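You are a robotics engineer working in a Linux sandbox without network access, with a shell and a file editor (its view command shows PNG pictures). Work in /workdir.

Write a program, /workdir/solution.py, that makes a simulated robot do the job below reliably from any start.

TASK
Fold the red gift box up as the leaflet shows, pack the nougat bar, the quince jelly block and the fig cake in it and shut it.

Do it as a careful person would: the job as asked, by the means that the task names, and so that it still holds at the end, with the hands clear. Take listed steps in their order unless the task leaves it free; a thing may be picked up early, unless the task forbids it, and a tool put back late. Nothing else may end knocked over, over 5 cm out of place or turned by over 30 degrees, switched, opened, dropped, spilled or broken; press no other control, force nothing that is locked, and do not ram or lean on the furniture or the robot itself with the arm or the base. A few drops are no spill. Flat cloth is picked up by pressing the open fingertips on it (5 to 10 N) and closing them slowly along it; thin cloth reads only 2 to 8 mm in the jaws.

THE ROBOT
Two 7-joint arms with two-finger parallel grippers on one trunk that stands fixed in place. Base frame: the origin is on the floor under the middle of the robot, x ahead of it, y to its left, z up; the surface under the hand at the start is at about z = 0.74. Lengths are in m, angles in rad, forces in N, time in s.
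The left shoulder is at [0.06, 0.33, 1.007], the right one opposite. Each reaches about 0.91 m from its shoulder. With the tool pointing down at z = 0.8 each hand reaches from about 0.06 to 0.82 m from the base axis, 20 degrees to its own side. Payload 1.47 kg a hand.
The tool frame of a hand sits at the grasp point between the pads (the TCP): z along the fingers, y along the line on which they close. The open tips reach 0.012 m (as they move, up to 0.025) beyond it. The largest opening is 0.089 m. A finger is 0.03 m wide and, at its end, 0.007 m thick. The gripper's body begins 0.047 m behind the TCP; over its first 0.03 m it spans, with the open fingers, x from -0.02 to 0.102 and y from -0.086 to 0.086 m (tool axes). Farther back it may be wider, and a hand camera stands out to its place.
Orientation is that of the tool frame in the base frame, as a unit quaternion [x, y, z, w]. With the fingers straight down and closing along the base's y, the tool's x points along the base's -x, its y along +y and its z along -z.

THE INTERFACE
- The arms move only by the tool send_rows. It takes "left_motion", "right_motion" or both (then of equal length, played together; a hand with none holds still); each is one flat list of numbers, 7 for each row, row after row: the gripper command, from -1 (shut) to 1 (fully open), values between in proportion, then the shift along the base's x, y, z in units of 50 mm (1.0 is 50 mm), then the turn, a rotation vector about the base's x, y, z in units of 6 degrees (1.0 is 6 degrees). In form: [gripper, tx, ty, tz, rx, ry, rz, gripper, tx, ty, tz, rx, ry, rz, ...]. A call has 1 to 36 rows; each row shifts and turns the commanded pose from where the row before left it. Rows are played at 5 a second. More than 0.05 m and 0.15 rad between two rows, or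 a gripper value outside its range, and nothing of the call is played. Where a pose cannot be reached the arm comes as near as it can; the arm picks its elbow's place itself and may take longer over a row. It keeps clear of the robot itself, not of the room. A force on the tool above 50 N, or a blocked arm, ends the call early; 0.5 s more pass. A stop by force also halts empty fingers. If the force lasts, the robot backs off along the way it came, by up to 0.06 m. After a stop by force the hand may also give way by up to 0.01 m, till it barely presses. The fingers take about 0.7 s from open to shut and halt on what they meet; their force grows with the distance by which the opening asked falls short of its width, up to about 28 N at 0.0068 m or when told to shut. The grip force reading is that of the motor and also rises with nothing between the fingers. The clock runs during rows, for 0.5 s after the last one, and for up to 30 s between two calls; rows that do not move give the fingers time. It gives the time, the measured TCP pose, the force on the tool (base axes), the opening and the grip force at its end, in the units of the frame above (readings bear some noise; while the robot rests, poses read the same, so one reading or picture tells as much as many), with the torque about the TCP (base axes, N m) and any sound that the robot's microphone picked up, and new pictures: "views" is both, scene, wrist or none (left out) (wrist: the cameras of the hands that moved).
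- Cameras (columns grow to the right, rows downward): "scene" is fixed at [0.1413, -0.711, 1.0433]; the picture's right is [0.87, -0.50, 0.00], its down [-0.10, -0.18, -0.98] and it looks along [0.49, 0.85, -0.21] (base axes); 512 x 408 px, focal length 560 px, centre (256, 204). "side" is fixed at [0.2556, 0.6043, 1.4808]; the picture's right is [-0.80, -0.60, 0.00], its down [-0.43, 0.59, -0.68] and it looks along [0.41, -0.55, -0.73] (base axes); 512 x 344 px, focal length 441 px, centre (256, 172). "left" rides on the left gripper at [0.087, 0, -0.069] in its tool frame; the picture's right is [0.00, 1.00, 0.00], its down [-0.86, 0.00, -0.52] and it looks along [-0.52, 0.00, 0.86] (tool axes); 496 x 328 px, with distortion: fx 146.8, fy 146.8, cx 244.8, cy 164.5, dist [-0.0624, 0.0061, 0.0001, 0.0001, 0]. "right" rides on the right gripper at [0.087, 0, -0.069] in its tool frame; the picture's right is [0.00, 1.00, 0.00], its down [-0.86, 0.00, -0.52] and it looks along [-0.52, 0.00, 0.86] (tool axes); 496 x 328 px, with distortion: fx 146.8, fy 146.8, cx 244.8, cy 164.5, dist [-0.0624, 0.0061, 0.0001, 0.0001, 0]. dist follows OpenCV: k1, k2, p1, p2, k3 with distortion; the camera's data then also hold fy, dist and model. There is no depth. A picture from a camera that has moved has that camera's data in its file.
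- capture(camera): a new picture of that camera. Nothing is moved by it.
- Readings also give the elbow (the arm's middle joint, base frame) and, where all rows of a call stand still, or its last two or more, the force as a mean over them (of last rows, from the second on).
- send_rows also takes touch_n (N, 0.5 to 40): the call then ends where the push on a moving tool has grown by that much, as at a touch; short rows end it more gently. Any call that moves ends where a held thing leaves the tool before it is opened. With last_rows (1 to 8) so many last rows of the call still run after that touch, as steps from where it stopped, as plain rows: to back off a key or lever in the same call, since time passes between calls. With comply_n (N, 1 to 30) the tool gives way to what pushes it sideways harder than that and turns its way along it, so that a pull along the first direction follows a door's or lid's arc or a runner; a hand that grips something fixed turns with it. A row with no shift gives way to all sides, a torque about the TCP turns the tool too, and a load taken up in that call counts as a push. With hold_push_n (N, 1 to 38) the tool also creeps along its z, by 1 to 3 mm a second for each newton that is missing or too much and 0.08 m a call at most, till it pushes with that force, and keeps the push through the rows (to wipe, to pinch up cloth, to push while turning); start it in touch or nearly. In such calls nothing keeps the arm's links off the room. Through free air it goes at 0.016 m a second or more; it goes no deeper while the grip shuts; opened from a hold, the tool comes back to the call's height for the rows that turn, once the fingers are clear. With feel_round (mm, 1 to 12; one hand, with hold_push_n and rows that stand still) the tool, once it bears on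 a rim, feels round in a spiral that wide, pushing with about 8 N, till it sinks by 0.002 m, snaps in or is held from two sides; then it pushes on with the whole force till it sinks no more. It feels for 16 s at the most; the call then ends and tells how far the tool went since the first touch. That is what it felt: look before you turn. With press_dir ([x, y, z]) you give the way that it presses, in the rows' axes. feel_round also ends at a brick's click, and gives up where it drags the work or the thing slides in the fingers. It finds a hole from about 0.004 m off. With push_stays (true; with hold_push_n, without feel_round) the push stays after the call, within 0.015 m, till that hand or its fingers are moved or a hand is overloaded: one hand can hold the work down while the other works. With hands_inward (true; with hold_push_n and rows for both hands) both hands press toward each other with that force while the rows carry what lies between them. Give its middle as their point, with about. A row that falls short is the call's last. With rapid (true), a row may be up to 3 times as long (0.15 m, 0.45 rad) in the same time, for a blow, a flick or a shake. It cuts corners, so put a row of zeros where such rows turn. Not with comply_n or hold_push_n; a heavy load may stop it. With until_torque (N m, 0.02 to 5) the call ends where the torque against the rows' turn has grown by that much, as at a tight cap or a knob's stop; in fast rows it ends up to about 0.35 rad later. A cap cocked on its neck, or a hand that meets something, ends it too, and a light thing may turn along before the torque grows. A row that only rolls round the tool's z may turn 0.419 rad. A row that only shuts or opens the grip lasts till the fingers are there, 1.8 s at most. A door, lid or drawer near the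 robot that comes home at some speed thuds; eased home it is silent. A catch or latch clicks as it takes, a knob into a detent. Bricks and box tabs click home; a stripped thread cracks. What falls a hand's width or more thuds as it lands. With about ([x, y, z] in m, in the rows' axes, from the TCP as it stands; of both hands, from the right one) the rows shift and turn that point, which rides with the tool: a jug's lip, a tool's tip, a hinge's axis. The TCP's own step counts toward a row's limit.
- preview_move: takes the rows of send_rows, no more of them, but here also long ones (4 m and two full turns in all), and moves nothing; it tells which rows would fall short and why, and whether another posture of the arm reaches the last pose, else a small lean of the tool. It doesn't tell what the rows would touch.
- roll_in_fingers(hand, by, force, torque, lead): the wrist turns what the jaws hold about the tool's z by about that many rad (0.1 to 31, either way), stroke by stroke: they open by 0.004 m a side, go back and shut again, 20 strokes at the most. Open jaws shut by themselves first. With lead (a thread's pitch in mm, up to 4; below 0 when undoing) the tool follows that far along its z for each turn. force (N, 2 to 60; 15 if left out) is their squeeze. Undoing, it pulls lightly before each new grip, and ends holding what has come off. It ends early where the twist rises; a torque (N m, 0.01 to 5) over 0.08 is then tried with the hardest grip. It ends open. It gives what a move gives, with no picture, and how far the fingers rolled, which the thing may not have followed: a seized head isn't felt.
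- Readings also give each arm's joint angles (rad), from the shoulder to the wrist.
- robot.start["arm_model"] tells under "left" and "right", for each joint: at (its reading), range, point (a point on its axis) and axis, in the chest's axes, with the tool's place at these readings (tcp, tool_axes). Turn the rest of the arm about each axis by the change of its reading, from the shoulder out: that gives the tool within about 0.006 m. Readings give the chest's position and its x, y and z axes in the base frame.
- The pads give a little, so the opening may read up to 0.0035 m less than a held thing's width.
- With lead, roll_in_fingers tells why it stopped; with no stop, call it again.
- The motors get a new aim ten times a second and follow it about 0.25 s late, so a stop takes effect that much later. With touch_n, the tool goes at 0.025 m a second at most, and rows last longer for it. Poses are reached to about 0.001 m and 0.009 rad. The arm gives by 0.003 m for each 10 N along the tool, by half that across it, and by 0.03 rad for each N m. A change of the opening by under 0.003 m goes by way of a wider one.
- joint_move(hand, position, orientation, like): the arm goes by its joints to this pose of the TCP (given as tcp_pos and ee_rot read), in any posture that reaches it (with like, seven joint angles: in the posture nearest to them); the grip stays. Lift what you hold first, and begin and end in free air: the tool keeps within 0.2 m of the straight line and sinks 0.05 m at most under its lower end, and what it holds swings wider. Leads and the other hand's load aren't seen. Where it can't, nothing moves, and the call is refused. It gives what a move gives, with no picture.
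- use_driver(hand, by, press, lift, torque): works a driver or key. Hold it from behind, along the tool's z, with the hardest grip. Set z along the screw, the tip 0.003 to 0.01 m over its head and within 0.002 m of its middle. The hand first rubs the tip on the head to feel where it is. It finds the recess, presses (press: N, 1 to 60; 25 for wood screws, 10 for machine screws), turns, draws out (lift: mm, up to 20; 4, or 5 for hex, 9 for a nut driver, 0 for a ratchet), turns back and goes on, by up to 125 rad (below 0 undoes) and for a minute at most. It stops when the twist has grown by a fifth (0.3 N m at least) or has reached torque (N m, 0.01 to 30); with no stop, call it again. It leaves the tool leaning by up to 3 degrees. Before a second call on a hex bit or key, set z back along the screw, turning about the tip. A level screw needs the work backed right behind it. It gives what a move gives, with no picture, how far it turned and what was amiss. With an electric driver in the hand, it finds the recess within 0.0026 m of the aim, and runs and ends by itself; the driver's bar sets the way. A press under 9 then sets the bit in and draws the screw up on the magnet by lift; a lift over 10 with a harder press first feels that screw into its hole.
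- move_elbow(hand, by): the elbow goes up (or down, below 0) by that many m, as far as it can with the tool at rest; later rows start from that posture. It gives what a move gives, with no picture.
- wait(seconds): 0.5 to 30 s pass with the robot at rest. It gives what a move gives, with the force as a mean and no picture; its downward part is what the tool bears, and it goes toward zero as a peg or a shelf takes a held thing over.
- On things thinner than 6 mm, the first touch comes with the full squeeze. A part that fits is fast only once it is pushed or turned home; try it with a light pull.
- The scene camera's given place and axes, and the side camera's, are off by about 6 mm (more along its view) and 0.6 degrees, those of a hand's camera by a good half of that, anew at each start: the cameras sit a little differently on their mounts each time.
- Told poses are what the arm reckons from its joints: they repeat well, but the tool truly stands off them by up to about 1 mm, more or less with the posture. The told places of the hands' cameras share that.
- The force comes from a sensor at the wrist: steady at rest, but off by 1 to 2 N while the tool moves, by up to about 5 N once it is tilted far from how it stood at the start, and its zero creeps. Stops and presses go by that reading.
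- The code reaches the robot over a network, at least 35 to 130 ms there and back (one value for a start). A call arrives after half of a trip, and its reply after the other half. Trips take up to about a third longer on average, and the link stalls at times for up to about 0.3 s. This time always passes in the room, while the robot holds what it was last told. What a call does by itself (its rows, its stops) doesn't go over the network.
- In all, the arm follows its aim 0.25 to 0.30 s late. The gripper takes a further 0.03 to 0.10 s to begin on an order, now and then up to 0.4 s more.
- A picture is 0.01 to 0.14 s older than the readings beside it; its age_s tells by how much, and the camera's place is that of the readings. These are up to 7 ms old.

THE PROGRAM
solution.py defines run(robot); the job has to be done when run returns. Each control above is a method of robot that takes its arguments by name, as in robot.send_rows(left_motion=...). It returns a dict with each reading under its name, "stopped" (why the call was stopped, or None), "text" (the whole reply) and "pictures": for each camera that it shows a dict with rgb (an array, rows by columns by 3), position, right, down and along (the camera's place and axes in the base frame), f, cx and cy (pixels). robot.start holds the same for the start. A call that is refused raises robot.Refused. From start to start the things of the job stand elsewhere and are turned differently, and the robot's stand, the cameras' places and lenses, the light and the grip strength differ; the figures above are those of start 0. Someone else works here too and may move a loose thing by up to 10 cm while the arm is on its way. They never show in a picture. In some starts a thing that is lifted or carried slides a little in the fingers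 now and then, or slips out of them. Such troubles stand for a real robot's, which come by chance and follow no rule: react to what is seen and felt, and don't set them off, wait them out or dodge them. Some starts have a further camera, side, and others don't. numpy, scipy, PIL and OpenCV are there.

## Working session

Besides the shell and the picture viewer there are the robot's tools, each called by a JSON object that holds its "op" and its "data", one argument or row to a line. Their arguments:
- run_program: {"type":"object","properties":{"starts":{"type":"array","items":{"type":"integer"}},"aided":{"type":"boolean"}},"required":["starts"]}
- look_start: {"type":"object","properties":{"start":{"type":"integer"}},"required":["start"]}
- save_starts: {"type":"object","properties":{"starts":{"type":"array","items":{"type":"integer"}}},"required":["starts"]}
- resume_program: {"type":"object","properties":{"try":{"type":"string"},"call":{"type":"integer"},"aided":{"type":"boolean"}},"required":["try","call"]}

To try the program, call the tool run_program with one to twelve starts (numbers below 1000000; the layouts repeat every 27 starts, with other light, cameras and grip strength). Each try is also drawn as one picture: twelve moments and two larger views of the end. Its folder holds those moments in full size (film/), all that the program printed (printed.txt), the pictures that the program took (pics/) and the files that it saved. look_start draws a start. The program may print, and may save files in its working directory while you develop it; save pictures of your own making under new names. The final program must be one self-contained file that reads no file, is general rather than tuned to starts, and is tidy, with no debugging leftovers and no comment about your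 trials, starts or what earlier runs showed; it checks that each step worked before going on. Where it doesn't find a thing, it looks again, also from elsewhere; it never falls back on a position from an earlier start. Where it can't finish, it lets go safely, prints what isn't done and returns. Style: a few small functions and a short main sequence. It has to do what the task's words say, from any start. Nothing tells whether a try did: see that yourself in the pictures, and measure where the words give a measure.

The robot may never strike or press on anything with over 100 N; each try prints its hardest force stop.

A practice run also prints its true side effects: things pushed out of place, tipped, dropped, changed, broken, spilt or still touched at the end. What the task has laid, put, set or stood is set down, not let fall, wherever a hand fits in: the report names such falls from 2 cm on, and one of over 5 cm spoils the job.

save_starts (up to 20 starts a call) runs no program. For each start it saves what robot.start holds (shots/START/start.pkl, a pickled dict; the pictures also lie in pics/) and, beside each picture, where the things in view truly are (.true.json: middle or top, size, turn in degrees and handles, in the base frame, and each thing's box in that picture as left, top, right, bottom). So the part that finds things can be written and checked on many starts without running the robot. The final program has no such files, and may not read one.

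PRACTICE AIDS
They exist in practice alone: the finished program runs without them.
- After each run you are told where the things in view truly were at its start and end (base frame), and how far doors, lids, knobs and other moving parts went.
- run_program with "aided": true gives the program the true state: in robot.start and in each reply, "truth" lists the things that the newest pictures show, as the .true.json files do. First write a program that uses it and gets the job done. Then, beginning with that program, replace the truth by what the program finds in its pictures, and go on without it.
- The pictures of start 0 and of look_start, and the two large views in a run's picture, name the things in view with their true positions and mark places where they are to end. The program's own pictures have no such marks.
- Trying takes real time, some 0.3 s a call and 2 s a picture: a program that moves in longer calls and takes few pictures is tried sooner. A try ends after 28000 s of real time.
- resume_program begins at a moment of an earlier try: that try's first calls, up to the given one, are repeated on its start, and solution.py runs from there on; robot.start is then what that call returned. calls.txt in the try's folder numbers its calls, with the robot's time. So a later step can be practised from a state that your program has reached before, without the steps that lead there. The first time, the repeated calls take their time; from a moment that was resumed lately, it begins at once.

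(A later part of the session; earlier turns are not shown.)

{"op": "run_program", "data": {
  "starts": [7,14,34,41],
  "aided": true
}}

```text
start 7: the program ran to its end; ended at 106 s after 81 calls; force stops 0; side effects: gift box flap is still touched; gift box right side is still touched; picture: runs/056_start7/film.png
truly, at the start (base frame, m): red gift box middle [0.448, 0.03, 0.741], turned -84.0 degrees; nougat bar middle [0.678, -0.22, 0.748], turned 126.0 degrees; red gift box inside top [0.452, 0.03, 0.743], turned -84.0 degrees; quince jelly block middle [0.475, -0.24, 0.748], turned -42.0 degrees; fig cake middle [0.691, 0.286, 0.748], turned 125.0 degrees; red gift box right inner wall middle [0.468, -0.153, 0.741], turned to -0.0 degrees (shut 90.0, open 0.0); red gift box right wall top middle [0.464, -0.119, 0.741], turned to -0.0 degrees (shut 90.0, open 0.0); red gift box right outer wall middle [0.46, -0.084, 0.741], turned to -0.0 degrees (shut 90.0, open 0.0); red gift box right back ear middle [0.534, -0.061, 0.741], turned to 0.0 degrees (shut 90.0, open 0.0); red gift box right front ear middle [0.383, -0.078, 0.741], turned to -0.0 degrees (shut 90.0, open 0.0); red gift box left outer wall middle [0.435, 0.144, 0.741], turned to -0.0 degrees (shut 90.0, open 0.0); red gift box left wall top middle [0.431, 0.179, 0.741], turned to -0.0 degrees (shut 90.0, open 0.0); red gift box left inner wall middle [0.428, 0.213, 0.741], turned to -0.0 degrees (shut 90.0, open 0.0); red gift box left back ear middle [0.513, 0.138, 0.741], turned to 0.0 degrees (shut 90.0, open 0.0); red gift box left front ear middle [0.361, 0.121, 0.741], turned to -0.0 degrees (shut 90.0, open 0.0); red gift box right lid wing middle [0.611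, -0.048, 0.741], turned to 0.0 degrees (shut 90.0, open 0.0)
truly, at the end (base frame, m): red gift box middle [0.445, 0.028, 0.741], turned -83.0 degrees; nougat bar middle [0.678, -0.22, 0.748], turned 126.0 degrees; red gift box inside top [0.449, 0.029, 0.743], turned -83.0 degrees; quince jelly block middle [0.475, -0.24, 0.748], turned -42.0 degrees; fig cake middle [0.691, 0.286, 0.748], turned 125.0 degrees; red gift box right wall top middle [0.464, -0.121, 0.741], turned to 1.4 degrees (shut 90.0, open 0.0); red gift box right outer wall middle [0.46, -0.086, 0.741], turned to -0.1 degrees (shut 90.0, open 0.0); red gift box right inner wall middle [0.469, -0.154, 0.742], turned to -0.0 degrees (shut 90.0, open 0.0); red gift box right back ear middle [0.498, -0.066, 0.771], turned to 0.1 degrees (shut 90.0, open 0.0); red gift box tuck flap middle [0.384, 0.02, 0.867], turned to 29.9 degrees (shut 90.0, open 0.0); red gift box right lid wing middle [0.458, -0.066, 0.832], turned to 0.0 degrees (shut 90.0, open 0.0); red gift box right front ear middle [0.382, -0.081, 0.742], turned to 0.4 degrees (shut 90.0, open 0.0); red gift box lid middle [0.445, 0.028, 0.833], turned to 37.5 degrees (shut 90.0, open 0.0); red gift box back wall middle [0.485, 0.033, 0.773], turned to 101.7 degrees (shut 90.0, open 0.0); red gift box front wall middle [0.368, 0.018, 0.742], turned to 0.1 degrees (shut 90.0, open 0.0); red gift box left lid wing middle [0.434, 0.122, 0.832], turned to -0.0 degrees (shut 90.0, open 0.0)
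truly, parts that move: red gift box right inner wall turns from 90 (shut) to 0 (open) degrees: -0 at the start, -0 to -0 on the way, -0 at the end; red gift box right wall top turns from 90 (shut) to 0 (open) degrees: -0 at the start, -0 to 1.4 on the way, 1.4 at the end; red gift box right outer wall turns from 90 (shut) to 0 (open) degrees: -0 at the start, -0.1 to 0.2 on the way, -0.1 at the end; red gift box right back ear turns from 90 (shut) to 0 (open) degrees: 0 at the start, 0 to 0.1 on the way, 0.1 at the end; red gift box right front ear turns from 90 (shut) to 0 (open) degrees: -0 at the start, -0 to 0.4 on the way, 0.4 at the end; red gift box left outer wall turns from 90 (shut) to 0 (open) degrees: -0 at the start, -0 to -0 on the way, 0 at the end; red gift box left wall top turns from 90 (shut) to 0 (open) degrees: -0 at the start, -0 to -0 on the way, -0 at the end; red gift box left inner wall turns from 90 (shut) to 0 (open) degrees: -0 at the start, -0 to -0 on the way, 0 at the end

start 14: the program ran to its end; ended at 115 s after 80 calls; force stops 0; side effects: gift box flap is still touched; gift box left side is still touched; picture: runs/056_start14/film.png
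truly, at the start (base frame, m): red gift box middle [0.452, -0.033, 0.741], turned -106.0 degrees; nougat bar middle [0.457, -0.281, 0.748], turned 173.0 degrees; red gift box inside top [0.455, -0.034, 0.743], turned -106.0 degrees; quince jelly block middle [0.647, -0.242, 0.748], turned 34.0 degrees; fig cake middle [0.561, 0.255, 0.748], turned -20.0 degrees; red gift box left inner wall middle [0.502, 0.144, 0.741], turned to -0.0 degrees (shut 90.0, open 0.0); red gift box right wall top middle [0.41, -0.177, 0.741], turned to -0.0 degrees (shut 90.0, open 0.0); red gift box right inner wall middle [0.401, -0.209, 0.741], turned to -0.0 degrees (shut 90.0, open 0.0); red gift box left wall top middle [0.493, 0.111, 0.741], turned to -0.0 degrees (shut 90.0, open 0.0); cross head middle [0.525, 0.395, 0.753], turned 135.0 degrees; red gift box right outer wall middle [0.42, -0.143, 0.741], turned to -0.0 degrees (shut 90.0, open 0.0); red gift box right back ear middle [0.497, -0.15, 0.741], turned to 0.0 degrees (shut 90.0, open 0.0); bell cover middle [0.695, 0.39, 0.752], turned 90.0 degrees; red gift box right front ear middle [0.351, -0.108, 0.741], turned to -0.0 degrees (shut 90.0, open 0.0); red gift box left outer wall middle [0.483, 0.078, 0.741], turned to -0.0 degrees (shut 90.0, open 0.0); red gift box left back ear middle [0.553, 0.043, 0.741], turned to 0.0 degrees (shut 90.0, open 0.0)
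truly, at the end (base frame, m): red gift box middle [0.45, -0.031, 0.741], turned -107.0 degrees; nougat bar middle [0.457, -0.281, 0.748], turned 173.0 degrees; red gift box inside top [0.453, -0.032, 0.743], turned -107.0 degrees; quince jelly block middle [0.647, -0.242, 0.748], turned 34.0 degrees; fig cake middle [0.561, 0.255, 0.748], turned -20.0 degrees; red gift box left wall top middle [0.493, 0.113, 0.741], turned to 1.4 degrees (shut 90.0, open 0.0); red gift box left outer wall middle [0.483, 0.079, 0.741], turned to -0.1 degrees (shut 90.0, open 0.0); red gift box left back ear middle [0.507, 0.056, 0.767], turned to 0.1 degrees (shut 90.0, open 0.0); red gift box left inner wall middle [0.503, 0.145, 0.742], turned to -0.0 degrees (shut 90.0, open 0.0); red gift box tuck flap middle [0.378, -0.009, 0.871], turned to 23.9 degrees (shut 90.0, open 0.0); red gift box left lid wing middle [0.46, 0.065, 0.827], turned to -0.0 degrees (shut 90.0, open 0.0); red gift box left front ear middle [0.405, 0.087, 0.742], turned to 0.8 degrees (shut 90.0, open 0.0); red gift box lid middle [0.432, -0.025, 0.827], turned to 10.0 degrees (shut 90.0, open 0.0); red gift box back wall middle [0.477, -0.039, 0.768], turned to 123.1 degrees (shut 90.0, open 0.0); red gift box right lid wing middle [0.405, -0.116, 0.827], turned to -0.0 degrees (shut 90.0, open 0.0); red gift box front wall middle [0.375, -0.008, 0.742], turned to 0.0 degrees (shut 90.0, open 0.0)
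truly, parts that move: red gift box left inner wall turns from 90 (shut) to 0 (open) degrees: -0 at the start, -0 to -0 on the way, -0 at the end; red gift box right wall top turns from 90 (shut) to 0 (open) degrees: -0 at the start, -0 to -0 on the way, 0 at the end; red gift box right inner wall turns from 90 (shut) to 0 (open) degrees: -0 at the start, -0 to -0 on the way, -0 at the end; red gift box left wall top turns from 90 (shut) to 0 (open) degrees: -0 at the start, -0 to 1.4 on the way, 1.4 at the end; red gift box right outer wall turns from 90 (shut) to 0 (open) degrees: -0 at the start, -0 to -0 on the way, -0 at the end; red gift box right back ear turns from 90 (shut) to 0 (open) degrees: 0 at the start, 0 to 0 on the way, 0 at the end; red gift box right front ear turns from 90 (shut) to 0 (open) degrees: -0 at the start, -0 to -0 on the way, -0 at the end; red gift box left outer wall turns from 90 (shut) to 0 (open) degrees: -0 at the start, -0.1 to 0.2 on the way, -0.1 at the end

start 34: the program ran to its end; ended at 112 s after 80 calls; force stops 0; side effects: gift box flap is still touched; gift box right side is still touched; picture: runs/056_start34/film.png
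truly, at the start (base frame, m): red gift box middle [0.448, 0.03, 0.741], turned -84.0 degrees; nougat bar middle [0.678, -0.22, 0.748], turned 126.0 degrees; red gift box inside top [0.452, 0.03, 0.743], turned -84.0 degrees; quince jelly block middle [0.475, -0.24, 0.748], turned -42.0 degrees; fig cake middle [0.691, 0.286, 0.748], turned 125.0 degrees; red gift box right inner wall middle [0.468, -0.153, 0.741], turned to -0.0 degrees (shut 90.0, open 0.0); red gift box right wall top middle [0.464, -0.119, 0.741], turned to -0.0 degrees (shut 90.0, open 0.0); red gift box right outer wall middle [0.46, -0.084, 0.741], turned to -0.0 degrees (shut 90.0, open 0.0); red gift box right front ear middle [0.383, -0.078, 0.741], turned to -0.0 degrees (shut 90.0, open 0.0); red gift box left outer wall middle [0.435, 0.144, 0.741], turned to -0.0 degrees (shut 90.0, open 0.0); red gift box left wall top middle [0.431, 0.179, 0.741], turned to -0.0 degrees (shut 90.0, open 0.0); red gift box left back ear middle [0.513, 0.138, 0.741], turned to 0.0 degrees (shut 90.0, open 0.0); red gift box left inner wall middle [0.428, 0.213, 0.741], turned to -0.0 degrees (shut 90.0, open 0.0); red gift box left front ear middle [0.361, 0.121, 0.741], turned to -0.0 degrees (shut 90.0, open 0.0); red gift box right back ear middle [0.534, -0.061, 0.741], turned to 0.0 degrees (shut 90.0, open 0.0); red gift box back wall middle [0.525, 0.038, 0.741], turned to -0.0 degrees (shut 90.0, open 0.0)
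truly, at the end (base frame, m): red gift box middle [0.446, 0.029, 0.741], turned -83.0 degrees; nougat bar middle [0.678, -0.22, 0.748], turned 126.0 degrees; red gift box inside top [0.45, 0.03, 0.743], turned -83.0 degrees; quince jelly block middle [0.475, -0.24, 0.748], turned -42.0 degrees; fig cake middle [0.691, 0.286, 0.748], turned 125.0 degrees; red gift box right wall top middle [0.465, -0.12, 0.741], turned to 1.4 degrees (shut 90.0, open 0.0); red gift box right outer wall middle [0.46, -0.085, 0.741], turned to -0.1 degrees (shut 90.0, open 0.0); red gift box right back ear middle [0.492, -0.066, 0.768], turned to 0.1 degrees (shut 90.0, open 0.0); red gift box right inner wall middle [0.469, -0.153, 0.742], turned to -0.0 degrees (shut 90.0, open 0.0); red gift box tuck flap middle [0.374, 0.02, 0.87], turned to 21.7 degrees (shut 90.0, open 0.0); red gift box right lid wing middle [0.445, -0.067, 0.828], turned to -0.0 degrees (shut 90.0, open 0.0); red gift box right front ear middle [0.383, -0.08, 0.742], turned to 0.3 degrees (shut 90.0, open 0.0); red gift box lid middle [0.432, 0.027, 0.829], turned to 20.5 degrees (shut 90.0, open 0.0); red gift box back wall middle [0.479, 0.033, 0.77], turned to 116.1 degrees (shut 90.0, open 0.0); red gift box left lid wing middle [0.421, 0.121, 0.828], turned to -0.0 degrees (shut 90.0, open 0.0); red gift box front wall middle [0.369, 0.02, 0.742], turned to 0.0 degrees (shut 90.0, open 0.0)
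truly, parts that move: red gift box right inner wall turns from 90 (shut) to 0 (open) degrees: -0 at the start, -0 to -0 on the way, -0 at the end; red gift box right wall top turns from 90 (shut) to 0 (open) degrees: -0 at the start, -0 to 1.4 on the way, 1.4 at the end; red gift box right outer wall turns from 90 (shut) to 0 (open) degrees: -0 at the start, -0.1 to 0.1 on the way, -0.1 at the end; red gift box right front ear turns from 90 (shut) to 0 (open) degrees: -0 at the start, -0 to 0.3 on the way, 0.3 at the end; red gift box left outer wall turns from 90 (shut) to 0 (open) degrees: -0 at the start, -0 to -0 on the way, 0 at the end; red gift box left wall top turns from 90 (shut) to 0 (open) degrees: -0 at the start, -0 to -0 on the way, -0 at the end; red gift box left back ear turns from 90 (shut) to 0 (open) degrees: 0 at the start, 0 to 0 on the way, 0 at the end; red gift box left inner wall turns from 90 (shut) to 0 (open) degrees: -0 at the start, -0 to -0 on the way, -0 at the end

start 41: the program ran to its end; ended at 119 s after 79 calls; force stops 0; side effects: gift box flap is still touched; gift box left side is still touched; picture: runs/056_start41/film.png
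truly, at the start (base frame, m): red gift box middle [0.452, -0.033, 0.741], turned -106.0 degrees; nougat bar middle [0.457, -0.281, 0.748], turned 173.0 degrees; red gift box inside top [0.455, -0.034, 0.743], turned -106.0 degrees; quince jelly block middle [0.647, -0.242, 0.748], turned 34.0 degrees; fig cake middle [0.561, 0.255, 0.748], turned -20.0 degrees; short peg middle [0.521, -0.45, 0.778], turned 90.0 degrees; long peg middle [0.569, -0.45, 0.798], turned 90.0 degrees; red gift box left wall top middle [0.493, 0.111, 0.741], turned to -0.0 degrees (shut 90.0, open 0.0); red gift box left outer wall middle [0.483, 0.078, 0.741], turned to -0.0 degrees (shut 90.0, open 0.0); red gift box left front ear middle [0.406, 0.085, 0.741], turned to -0.0 degrees (shut 90.0, open 0.0); red gift box left inner wall middle [0.502, 0.144, 0.741], turned to -0.0 degrees (shut 90.0, open 0.0); red gift box right inner wall middle [0.401, -0.209, 0.741], turned to -0.0 degrees (shut 90.0, open 0.0); short peg middle [0.521, -0.486, 0.778], turned 90.0 degrees; long peg middle [0.569, -0.486, 0.798], turned 90.0 degrees; red gift box right wall top middle [0.41, -0.177, 0.741], turned to -0.0 degrees (shut 90.0, open 0.0); red gift box left back ear middle [0.553, 0.043, 0.741], turned to 0.0 degrees (shut 90.0, open 0.0)
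truly, at the end (base frame, m): red gift box middle [0.45, -0.031, 0.741], turned -107.0 degrees; nougat bar middle [0.457, -0.281, 0.748], turned 173.0 degrees; red gift box inside top [0.453, -0.033, 0.743], turned -107.0 degrees; quince jelly block middle [0.647, -0.242, 0.748], turned 34.0 degrees; fig cake middle [0.561, 0.255, 0.748], turned -20.0 degrees; red gift box left wall top middle [0.493, 0.112, 0.741], turned to 1.5 degrees (shut 90.0, open 0.0); red gift box left outer wall middle [0.483, 0.079, 0.741], turned to -0.1 degrees (shut 90.0, open 0.0); red gift box left inner wall middle [0.503, 0.144, 0.742], turned to -0.0 degrees (shut 90.0, open 0.0); red gift box left back ear middle [0.507, 0.056, 0.766], turned to 0.1 degrees (shut 90.0, open 0.0); red gift box tuck flap middle [0.377, -0.009, 0.87], turned to 25.0 degrees (shut 90.0, open 0.0); red gift box left lid wing middle [0.459, 0.065, 0.826], turned to 0.0 degrees (shut 90.0, open 0.0); red gift box left front ear middle [0.406, 0.087, 0.742], turned to 0.8 degrees (shut 90.0, open 0.0); red gift box lid middle [0.431, -0.026, 0.827], turned to 8.5 degrees (shut 90.0, open 0.0); red gift box back wall middle [0.477, -0.04, 0.768], turned to 124.3 degrees (shut 90.0, open 0.0); red gift box right lid wing middle [0.404, -0.117, 0.826], turned to -0.0 degrees (shut 90.0, open 0.0); red gift box front wall middle [0.375, -0.009, 0.742], turned to 0.0 degrees (shut 90.0, open 0.0)
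truly, parts that move: red gift box left wall top turns from 90 (shut) to 0 (open) degrees: -0 at the start, -0 to 1.5 on the way, 1.5 at the end; red gift box left outer wall turns from 90 (shut) to 0 (open) degrees: -0 at the start, -0.1 to 0.4 on the way, -0.1 at the end; red gift box left front ear turns from 90 (shut) to 0 (open) degrees: -0 at the start, -0 to 0.8 on the way, 0.8 at the end; red gift box left inner wall turns from 90 (shut) to 0 (open) degrees: -0 at the start, -0 to -0 on the way, -0 at the end; red gift box right inner wall turns from 90 (shut) to 0 (open) degrees: -0 at the start, -0 to -0 on the way, -0 at the end; red gift box right wall top turns from 90 (shut) to 0 (open) degrees: -0 at the start, -0 to -0 on the way, -0 at the end; red gift box left back ear turns from 90 (shut) to 0 (open) degrees: 0 at the start, 0 to 0.1 on the way, 0.1 at the end; red gift box right lid wing turns from 90 (shut) to 0 (open) degrees: 0 at the start, 0 to 0 on the way, -0 at the end
```

```bash
cd /workdir; for d in runs/056*; do echo "#### $d"; cut -c1-170 $d/log.txt; done
```

```text
#### runs/056_start14
[14] /workdir/runs/056_start14
[14] variant 2
[28] r [452, -33, -106] err [-1.6, 0.1, 0.2] 0.93 
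[41] r [451, -33, -107] err [-0.9, 0.6, 0.3] 0.98 tuck=18 
[51] r [450, -31, -107] err [-1.1, 0.1, 0.3] 0.98 
[56] 6.1 back=0 lid=1 tuck=21 [2.4, -0.3, 0.6] [450.0, -31.0, -107.0] [1.2, -0.1, 0.9]
[59] 12 back=3 lid=4 tuck=23 [1.3, 0.0, 0.1] [450.0, -31.0, -107.0] [0.5, 0.3, 0.0]
[62] 20 back=8 lid=7 tuck=25 [1.2, 0.1, 0.0] [450.0, -31.0, -107.0] [0.2, -0.1, -0.1]
[65] 30 back=13 lid=11 tuck=28 [1.4, -0.4, 0.0] [450.0, -31.0, -107.0] [-0.2, -0.1, -0.1]
[68] 45 back=25 lid=14 tuck=32 [1.1, -0.6, -0.4] [450.0, -31.0, -107.0] [0.2, 0.4, -0.1]
[71] 60 back=40 lid=14 tuck=34 [2.0, -1.2, 1.5] [450.0, -31.0, -107.0] [0.5, -0.1, 0.4]
[74] 75 back=56 lid=15 tuck=36 [1.9, -0.3, 2.6] [450.0, -31.0, -107.0] [0.3, 0.7, 0.7]
[77] 90 back=76 lid=14 tuck=32 [0.8, 0.0, 2.7] [450.0, -31.0, -107.0] [0.2, 0.4, 0.7]
[80] 130 back=123 lid=10 tuck=24 [0.4, -0.6, 1.4] [450.0, -31.0, -107.0] [-0.6, -0.0, 0.6]
#### runs/056_start34
[14] /workdir/runs/056_start34
[14] variant 0
[27] l [449, 31, -84] err [-0.9, 0.7, 0.2] 0.97 
[40] l [448, 31, -83] err [-0.3, 0.1, -0.0] 0.98 tuck=14 
[51] l [447, 29, -83] err [-0.4, 0.6, -0.1] 0.98 
[56] 5.0 back=0 lid=0 tuck=15 [0.7, 0.1, -0.4] [447.0, 29.0, -83.0] [0.9, 0.1, 0.8]
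[59] 12 back=3 lid=4 tuck=22 [2.8, -0.1, 0.0] [447.0, 29.0, -83.0] [0.5, -0.4, 1.2]
[62] 20 back=8 lid=8 tuck=26 [3.2, 0.1, 0.3] [447.0, 29.0, -83.0] [0.4, -0.1, 1.5]
[65] 30 back=13 lid=13 tuck=30 [2.2, 0.5, -0.2] [446.0, 29.0, -83.0] [0.6, 0.0, 1.0]
[68] 45 back=24 lid=19 tuck=32 [1.7, 0.5, 0.3] [446.0, 29.0, -83.0] [-0.2, 0.1, 1.1]
[71] 60 back=37 lid=22 tuck=31 [2.0, 0.4, 1.0] [446.0, 29.0, -83.0] [0.1, -0.3, 1.3]
[74] 75 back=51 lid=25 tuck=30 [1.9, -0.6, 1.4] [446.0, 29.0, -83.0] [0.2, -0.2, 1.4]
[77] 90 back=69 lid=25 tuck=27 [1.2, -0.5, 1.2] [446.0, 29.0, -83.0] [-0.6, -0.7, 1.3]
[80] 130 back=116 lid=20 tuck=22 [0.5, 0.1, 0.5] [446.0, 29.0, -83.0] [0.1, -0.1, 1.0]
#### runs/056_start41
[14] /workdir/runs/056_start41
[14] variant 3
[27] r [452, -34, -106] err [-0.6, 0.5, 0.1] 0.97 
[40] r [451, -33, -107] err [-0.3, 0.6, 0.2] 0.97 tuck=19 
[50] r [450, -32, -107] err [-0.5, 0.6, 0.3] 0.98 
[55] 6.4 back=-0 lid=0 tuck=26 [4.9, -0.6, 0.4] [450.0, -32.0, -107.0] [2.3, -1.3, 1.5]
[58] 12 back=2 lid=3 tuck=29 [2.3, -1.7, -0.3] [450.0, -32.0, -107.0] [0.4, -1.2, -0.1]
[61] 20 back=7 lid=7 tuck=31 [1.7, -1.0, -0.6] [450.0, -32.0, -107.0] [-0.9, -0.5, 0.0]
[64] 30 back=13 lid=11 tuck=31 [1.3, 0.0, -0.9] [450.0, -32.0, -107.0] [-0.8, -0.1, -0.6]
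[67] 45 back=25 lid=14 tuck=34 [1.7, -0.1, -0.8] [450.0, -31.0, -107.0] [-0.5, -0.5, -0.4]
[70] 60 back=40 lid=14 tuck=36 [1.7, -0.6, 0.5] [450.0, -31.0, -107.0] [-0.6, -0.8, 0.0]
[73] 75 back=58 lid=14 tuck=36 [1.7, -0.6, 1.2] [450.0, -31.0, -107.0] [-0.8, -0.4, 0.0]
[76] 90 back=78 lid=12 tuck=31 [1.2, 0.5, 1.7] [450.0, -31.0, -107.0] [-0.8, -0.5, 0.5]
[79] 130 back=124 lid=8 tuck=25 [0.3, 0.4, 0.5] [450.0, -31.0, -107.0] [-0.8, 0.1, -0.1]
#### runs/056_start7
[14] /workdir/runs/056_start7
[14] variant 1
[28] l [448, 31, -84] err [0.6, -0.1, 0.1] 0.98 
[41] l [447, 30, -83] err [0.7, 0.2, -0.0] 0.97 tuck=20 
[52] l [446, 28, -83] err [0.1, 0.2, -0.2] 0.97 
[57] 6.6 back=0 lid=0 tuck=25 [3.0, -0.3, 0.7] [446.0, 28.0, -83.0] [1.0, 0.3, 1.4]
[60] 12 back=2 lid=3 tuck=28 [1.8, -0.1, 0.6] [445.0, 28.0, -83.0] [-0.3, 0.3, -0.0]
[63] 20 back=7 lid=7 tuck=29 [0.8, -0.1, -0.4] [445.0, 28.0, -83.0] [-1.2, 0.2, -0.5]
[66] 30 back=13 lid=11 tuck=31 [0.3, 0.0, -0.5] [445.0, 28.0, -83.0] [-0.7, 0.3, -1.0]
[69] 45 back=25 lid=14 tuck=34 [1.1, 0.5, -0.5] [445.0, 28.0, -83.0] [-0.1, 0.3, -1.1]
[72] 60 back=40 lid=14 tuck=36 [1.9, 0.3, 1.6] [445.0, 28.0, -83.0] [-0.1, 0.3, -0.0]
[75] 75 back=51 lid=20 tuck=41 [1.5, 0.2, 2.7] [445.0, 28.0, -83.0] [-0.3, 0.2, -0.3]
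[78] 90 back=58 lid=35 tuck=40 [0.6, -0.7, 2.6] [445.0, 28.0, -83.0] [-0.7, 0.1, -0.4]
[81] 130 back=102 lid=38 tuck=30 [-1.0, 0.7, 1.5] [445.0, 28.0, -83.0] [-0.3, 0.4, -1.6]
```

```bash
cd /workdir; wc -l src/*.py dev/*.py
```

```text
   180 src/carry.py
   230 src/core.py
   201 src/main.py
   274 src/see.py
   349 src/steps.py
   175 src/top.py
    41 dev/aid.py
    25 dev/arm.py
     8 dev/ctest.py
     9 dev/design1.py
     7 dev/ed.py
    64 dev/fake.py
    11 dev/ftest.py
   115 dev/h.py
    40 dev/kin.py
    69 dev/lib.py
    85 dev/model.py
    17 dev/mtest.py
    34 dev/otest.py
    15 dev/otest2.py
    20 dev/postures.py
    32 dev/ptest.py
    20 dev/s2.py
    42 dev/scan.py
   260 dev/steps_041.py
   360 dev/steps_045.py
   360 dev/steps_046.py
    23 dev/stest.py
    21 dev/ttest.py
    21 dev/v.py
    24 dev/vtest.py
  3132 total
```

```bash
cd /workdir; cat src/core.py
```

```text
import re

import numpy as np
from scipy.spatial.transform import Rotation as Rot

TABLE = 740.0
CARD = 3.0
TIP = 24.5
OPEN = 88.9
ELBOW_UP = np.array([0.3, 0.0, -0.2, 2.0, 0.0, 1.2, -2.9])
ELBOW_OUT = np.array([-1.3, 1.0, 1.8, 2.0, -0.9, 1.5, -2.3])


LOG = PEEK = TAB = print


class Unfinished(Exception):
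    """A step could not be done."""


def insist(what, step, tries=3):
    """Repeats a step until it reports success."""
    if not any(step() for _ in range(tries)):
        raise Unfinished(what)


def sd(a):
    return np.sin(np.radians(a))


def cd(a):
    return np.cos(np.radians(a))


def spin(a):
    return np.array([[cd(a), -sd(a)], [sd(a), cd(a)]])


def wrap(a, period=360):
    return (a + period / 2) % period - period / 2


def attitude(pose):
    """A pose is TCP x, y, z, the hand's lean along x and y, and the camera's bearing."""
    lx, ly, bearing = pose[3:]
    return Rot.from_rotvec([-ly, lx, 0], degrees=True) * Rot.from_euler('xz', [180, bearing], degrees=True)


def tip_reach(gap):
    """How far the fingertips stand out beyond the TCP at this opening."""
    return TIP - 54.4 + np.sqrt(55 ** 2 - (gap / 2 - 8.2) ** 2)


def rows_needed(a, b, step, turn):
    d = b - a
    return int(np.ceil(max(np.linalg.norm(d[:3]) / step, (np.hypot(*d[3:5]) + abs(d[5])) / turn, 1e-3) - 1e-6))


class Frame:
    """A place on the table; with side -1 its x axis is mirrored, so that +x is the left hand's side."""

    def __init__(self, x, y, yaw, side=1):
        self.origin, self.yaw, self.side = np.array([x, y, TABLE]), yaw, side
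        self.axes = np.eye(3)
        self.axes[:2, :2] = spin(yaw) * [side, 1]

    def of(self, hand):
        return Frame(*self.origin[:2], self.yaw, hand.side)

    def point(self, q):
        return self.origin + np.asarray(q, float) @ self.axes.T

    def local(self, p):
        return (p - self.origin) @ self.axes

    def pose(self, q, lean=(0, 0), turn=0, at=(0, 0, TIP)):
        """The pose that puts the tool's point `at` on q; turn swings the camera from the front inward."""
        pose = np.r_[0, 0, 0, self.axes[:2, :2] @ lean, self.yaw + 270 - self.side * turn]
        pose[:3] = self.point(q) - attitude(pose).apply(np.multiply(at, [1, self.side, 1]))
        return pose


ROOM = Frame(0, 0, -90)


class Hand:
    def __init__(self, rig, name, side):
        self.rig, self.name, self.side, self.loaded = rig, name, side, False
        self.gap = self.read('finger_gap') * 1000
        self.mount, self.wood = np.zeros(6), np.zeros(3)
        self.pose = np.r_[0, 0, 0, 0, 0, 180 - side * 150]
        self.sync()

    def read(self, key):
        return np.array(self.rig.reply[f'{self.name}_{key}'])

    def measured(self):
        rot = Rot.from_quat(self.read('ee_rot'))
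        up = -rot.apply([0, 0, 1])
        lean = up[:2] / max(np.hypot(*up[:2]), 1e-9) * np.degrees(np.arccos(np.clip(up[2], -1, 1)))
        x = (Rot.from_rotvec([lean[1], -lean[0], 0], degrees=True) * rot).apply([1, 0, 0])
        bearing = self.pose[5] + wrap(np.degrees(np.arctan2(x[1], x[0])) - self.pose[5])
        return np.r_[self.read('tcp_pos') * 1000, lean, bearing]

    def sync(self):
        self.pose = self.measured()

    def where(self, frame, at=(0, 0, TIP)):
        pose = self.measured()
        return frame.local(pose[:3] + attitude(pose).apply(np.multiply(at, [1, frame.side, 1])))

    def steps(self, way, step, turn):
        poses = [self.pose]
        for pose in way:
            poses += list(np.linspace(poses[-1], pose, rows_needed(poses[-1], pose, step, turn) + 1)[1:])
        return poses[1:]

    def rows(self, stages):
        poses = [self.pose] + [pose for pose, _ in stages]
        return [[np.clip(2 * gap / OPEN - 1, -1, 1), *((b - a)[:3] / 50),
                 *((attitude(b) * attitude(a).inv()).as_rotvec(degrees=True) / 6)]
                for a, (b, gap) in zip(poses, stages)]

    def follow(self, stages, **options):
        """Plays one row for each pair of pose and opening; False if the robot stopped on the way."""
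        while stages:
            self.gap = stages[:36][-1][1]
            if self.rig.send({self.name + '_motion': self.rows(stages[:36])}, **options):
                self.pose, stages = stages[:36][-1][0], stages[36:]
                if 'out of reach' in self.rig.reply['text']:
                    self.sync()
                continue
            self.sync()
            slip = re.search(r'row (\d+).*left the tool', self.rig.reply['stopped'])
            if not slip or self.loaded:
                return False
            (pose, gap), *stages = stages[int(slip[1]) - 1:]
            stages = [(p, gap) for p in self.steps([pose], 15, 5)] + stages
        if 'hold_push_n' in options:
            self.sync()
        return True

    def go(self, *way, gap=None, step=30, turn=8, rest=0, **options):
        poses = self.steps(way, step, turn)
        poses += (poses[-1:] or [self.pose]) * rest
        return self.follow([(pose, self.gap if gap is None else gap) for pose in poses], **options)

    def fly(self, *way, **options):
        """Moves through free air and takes out what the arm is left short."""
        done = self.go(*way, **options)
        self.sync()
        if done and np.linalg.norm((self.pose - way[-1])[:3]) > 0.5:
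            done = self.go(way[-1])
        return done

    def touch(self, pose, force=2, step=1.0):
        """Creeps toward the pose; True if something was met."""
        return not self.go(pose, touch_n=force, step=step)

    def posture(self, bearing, out):
        """Joint angles that suit this bearing, between elbow up (0) and elbow out (1)."""
        joints = ELBOW_UP + (ELBOW_OUT - ELBOW_UP) * [out > 0, out, out > 0, 0, out, out, out]
        joints[6] += np.radians(self.side * (180 - bearing))
        return joints

    def hub(self, bearing):
        """A pose high up on the hand's own side, with the wrist turned well within its range."""
        return ROOM.of(self).pose([300, 545, 270], turn=np.clip(self.side * (180 - bearing), 30, 290), at=(0, 0, 0))

    def jump(self, pose, out=0):
        try:
            self.rig.reply = self.rig.robot.joint_move(hand=self.name, position=list(pose[:3] / 1000), orientation=list(attitude(pose).as_quat()),
                                                       like=list(self.posture(pose[5], out)))
            self.pose = pose
        except self.rig.robot.Refused:
            self.go(pose)
        self.sync()

    def unwind(self, bearing, out=0):
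        """Takes a fresh posture by the joints, as the arm would wind itself up over many moves of the tool."""
        self.go(self.hub(self.pose[5]), step=40)
        self.jump(self.hub(bearing), out)

    def shifted(self, d):
        return self.pose + np.r_[d, 0, 0, 0]

    def rise(self, height):
        self.sync()
        self.go(self.shifted([0, 0, max(TABLE + height - self.pose[2], 1)]), step=20)
        self.sync()


class Rig:
    def __init__(self, robot):
        self.robot, self.reply, self.clicks = robot, robot.start, 0
        self.left, self.right = Hand(self, 'left', -1), Hand(self, 'right', 1)
        self.left.other, self.right.other = self.right, self.left
        self.hands = self.left, self.right

    def nearest(self, place):
        return self.left if place[1] > 0 else self.right

    def send(self, motions, **options):
        flat = {k: [float(v) for row in rows for v in row] for k, rows in motions.items()}
        self.reply = self.robot.send_rows(**flat, **options)
        self.clicks += 'click' in str(self.reply.get('heard'))
        return not self.reply['stopped']

    def wait(self, seconds):
        self.reply = self.robot.wait(seconds=seconds)

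    def both(self, poses, gap=0, step=30, rest=0, **options):
        """Moves the two hands together; poses lists pairs of left and right poses."""
        ways = [[], []]
        for pair in poses:
            starts = [way[-1] if way else hand.pose for way, hand in zip(ways, self.hands)]
            n = max(rows_needed(a, b, step, 8) for a, b in zip(starts, pair))
            for way, a, b in zip(ways, starts, pair):
                way += list(np.linspace(a, b, n + 1)[1:])
        ways = [way + way[-1:] * rest for way in ways]
        for k in range(0, len(ways[0]), 36):
            parts = [[(pose, gap) for pose in way[k:k + 36]] for way in ways]
            done = self.send({h.name + '_motion': h.rows(part) for h, part in zip(self.hands, parts)}, **options)
            for hand, part in zip(self.hands, parts):
                hand.pose, hand.gap = part[-1]
                if not done or 'out of reach' in self.reply['text']:
                    hand.sync()
            if not done:
                return False
        return True
```

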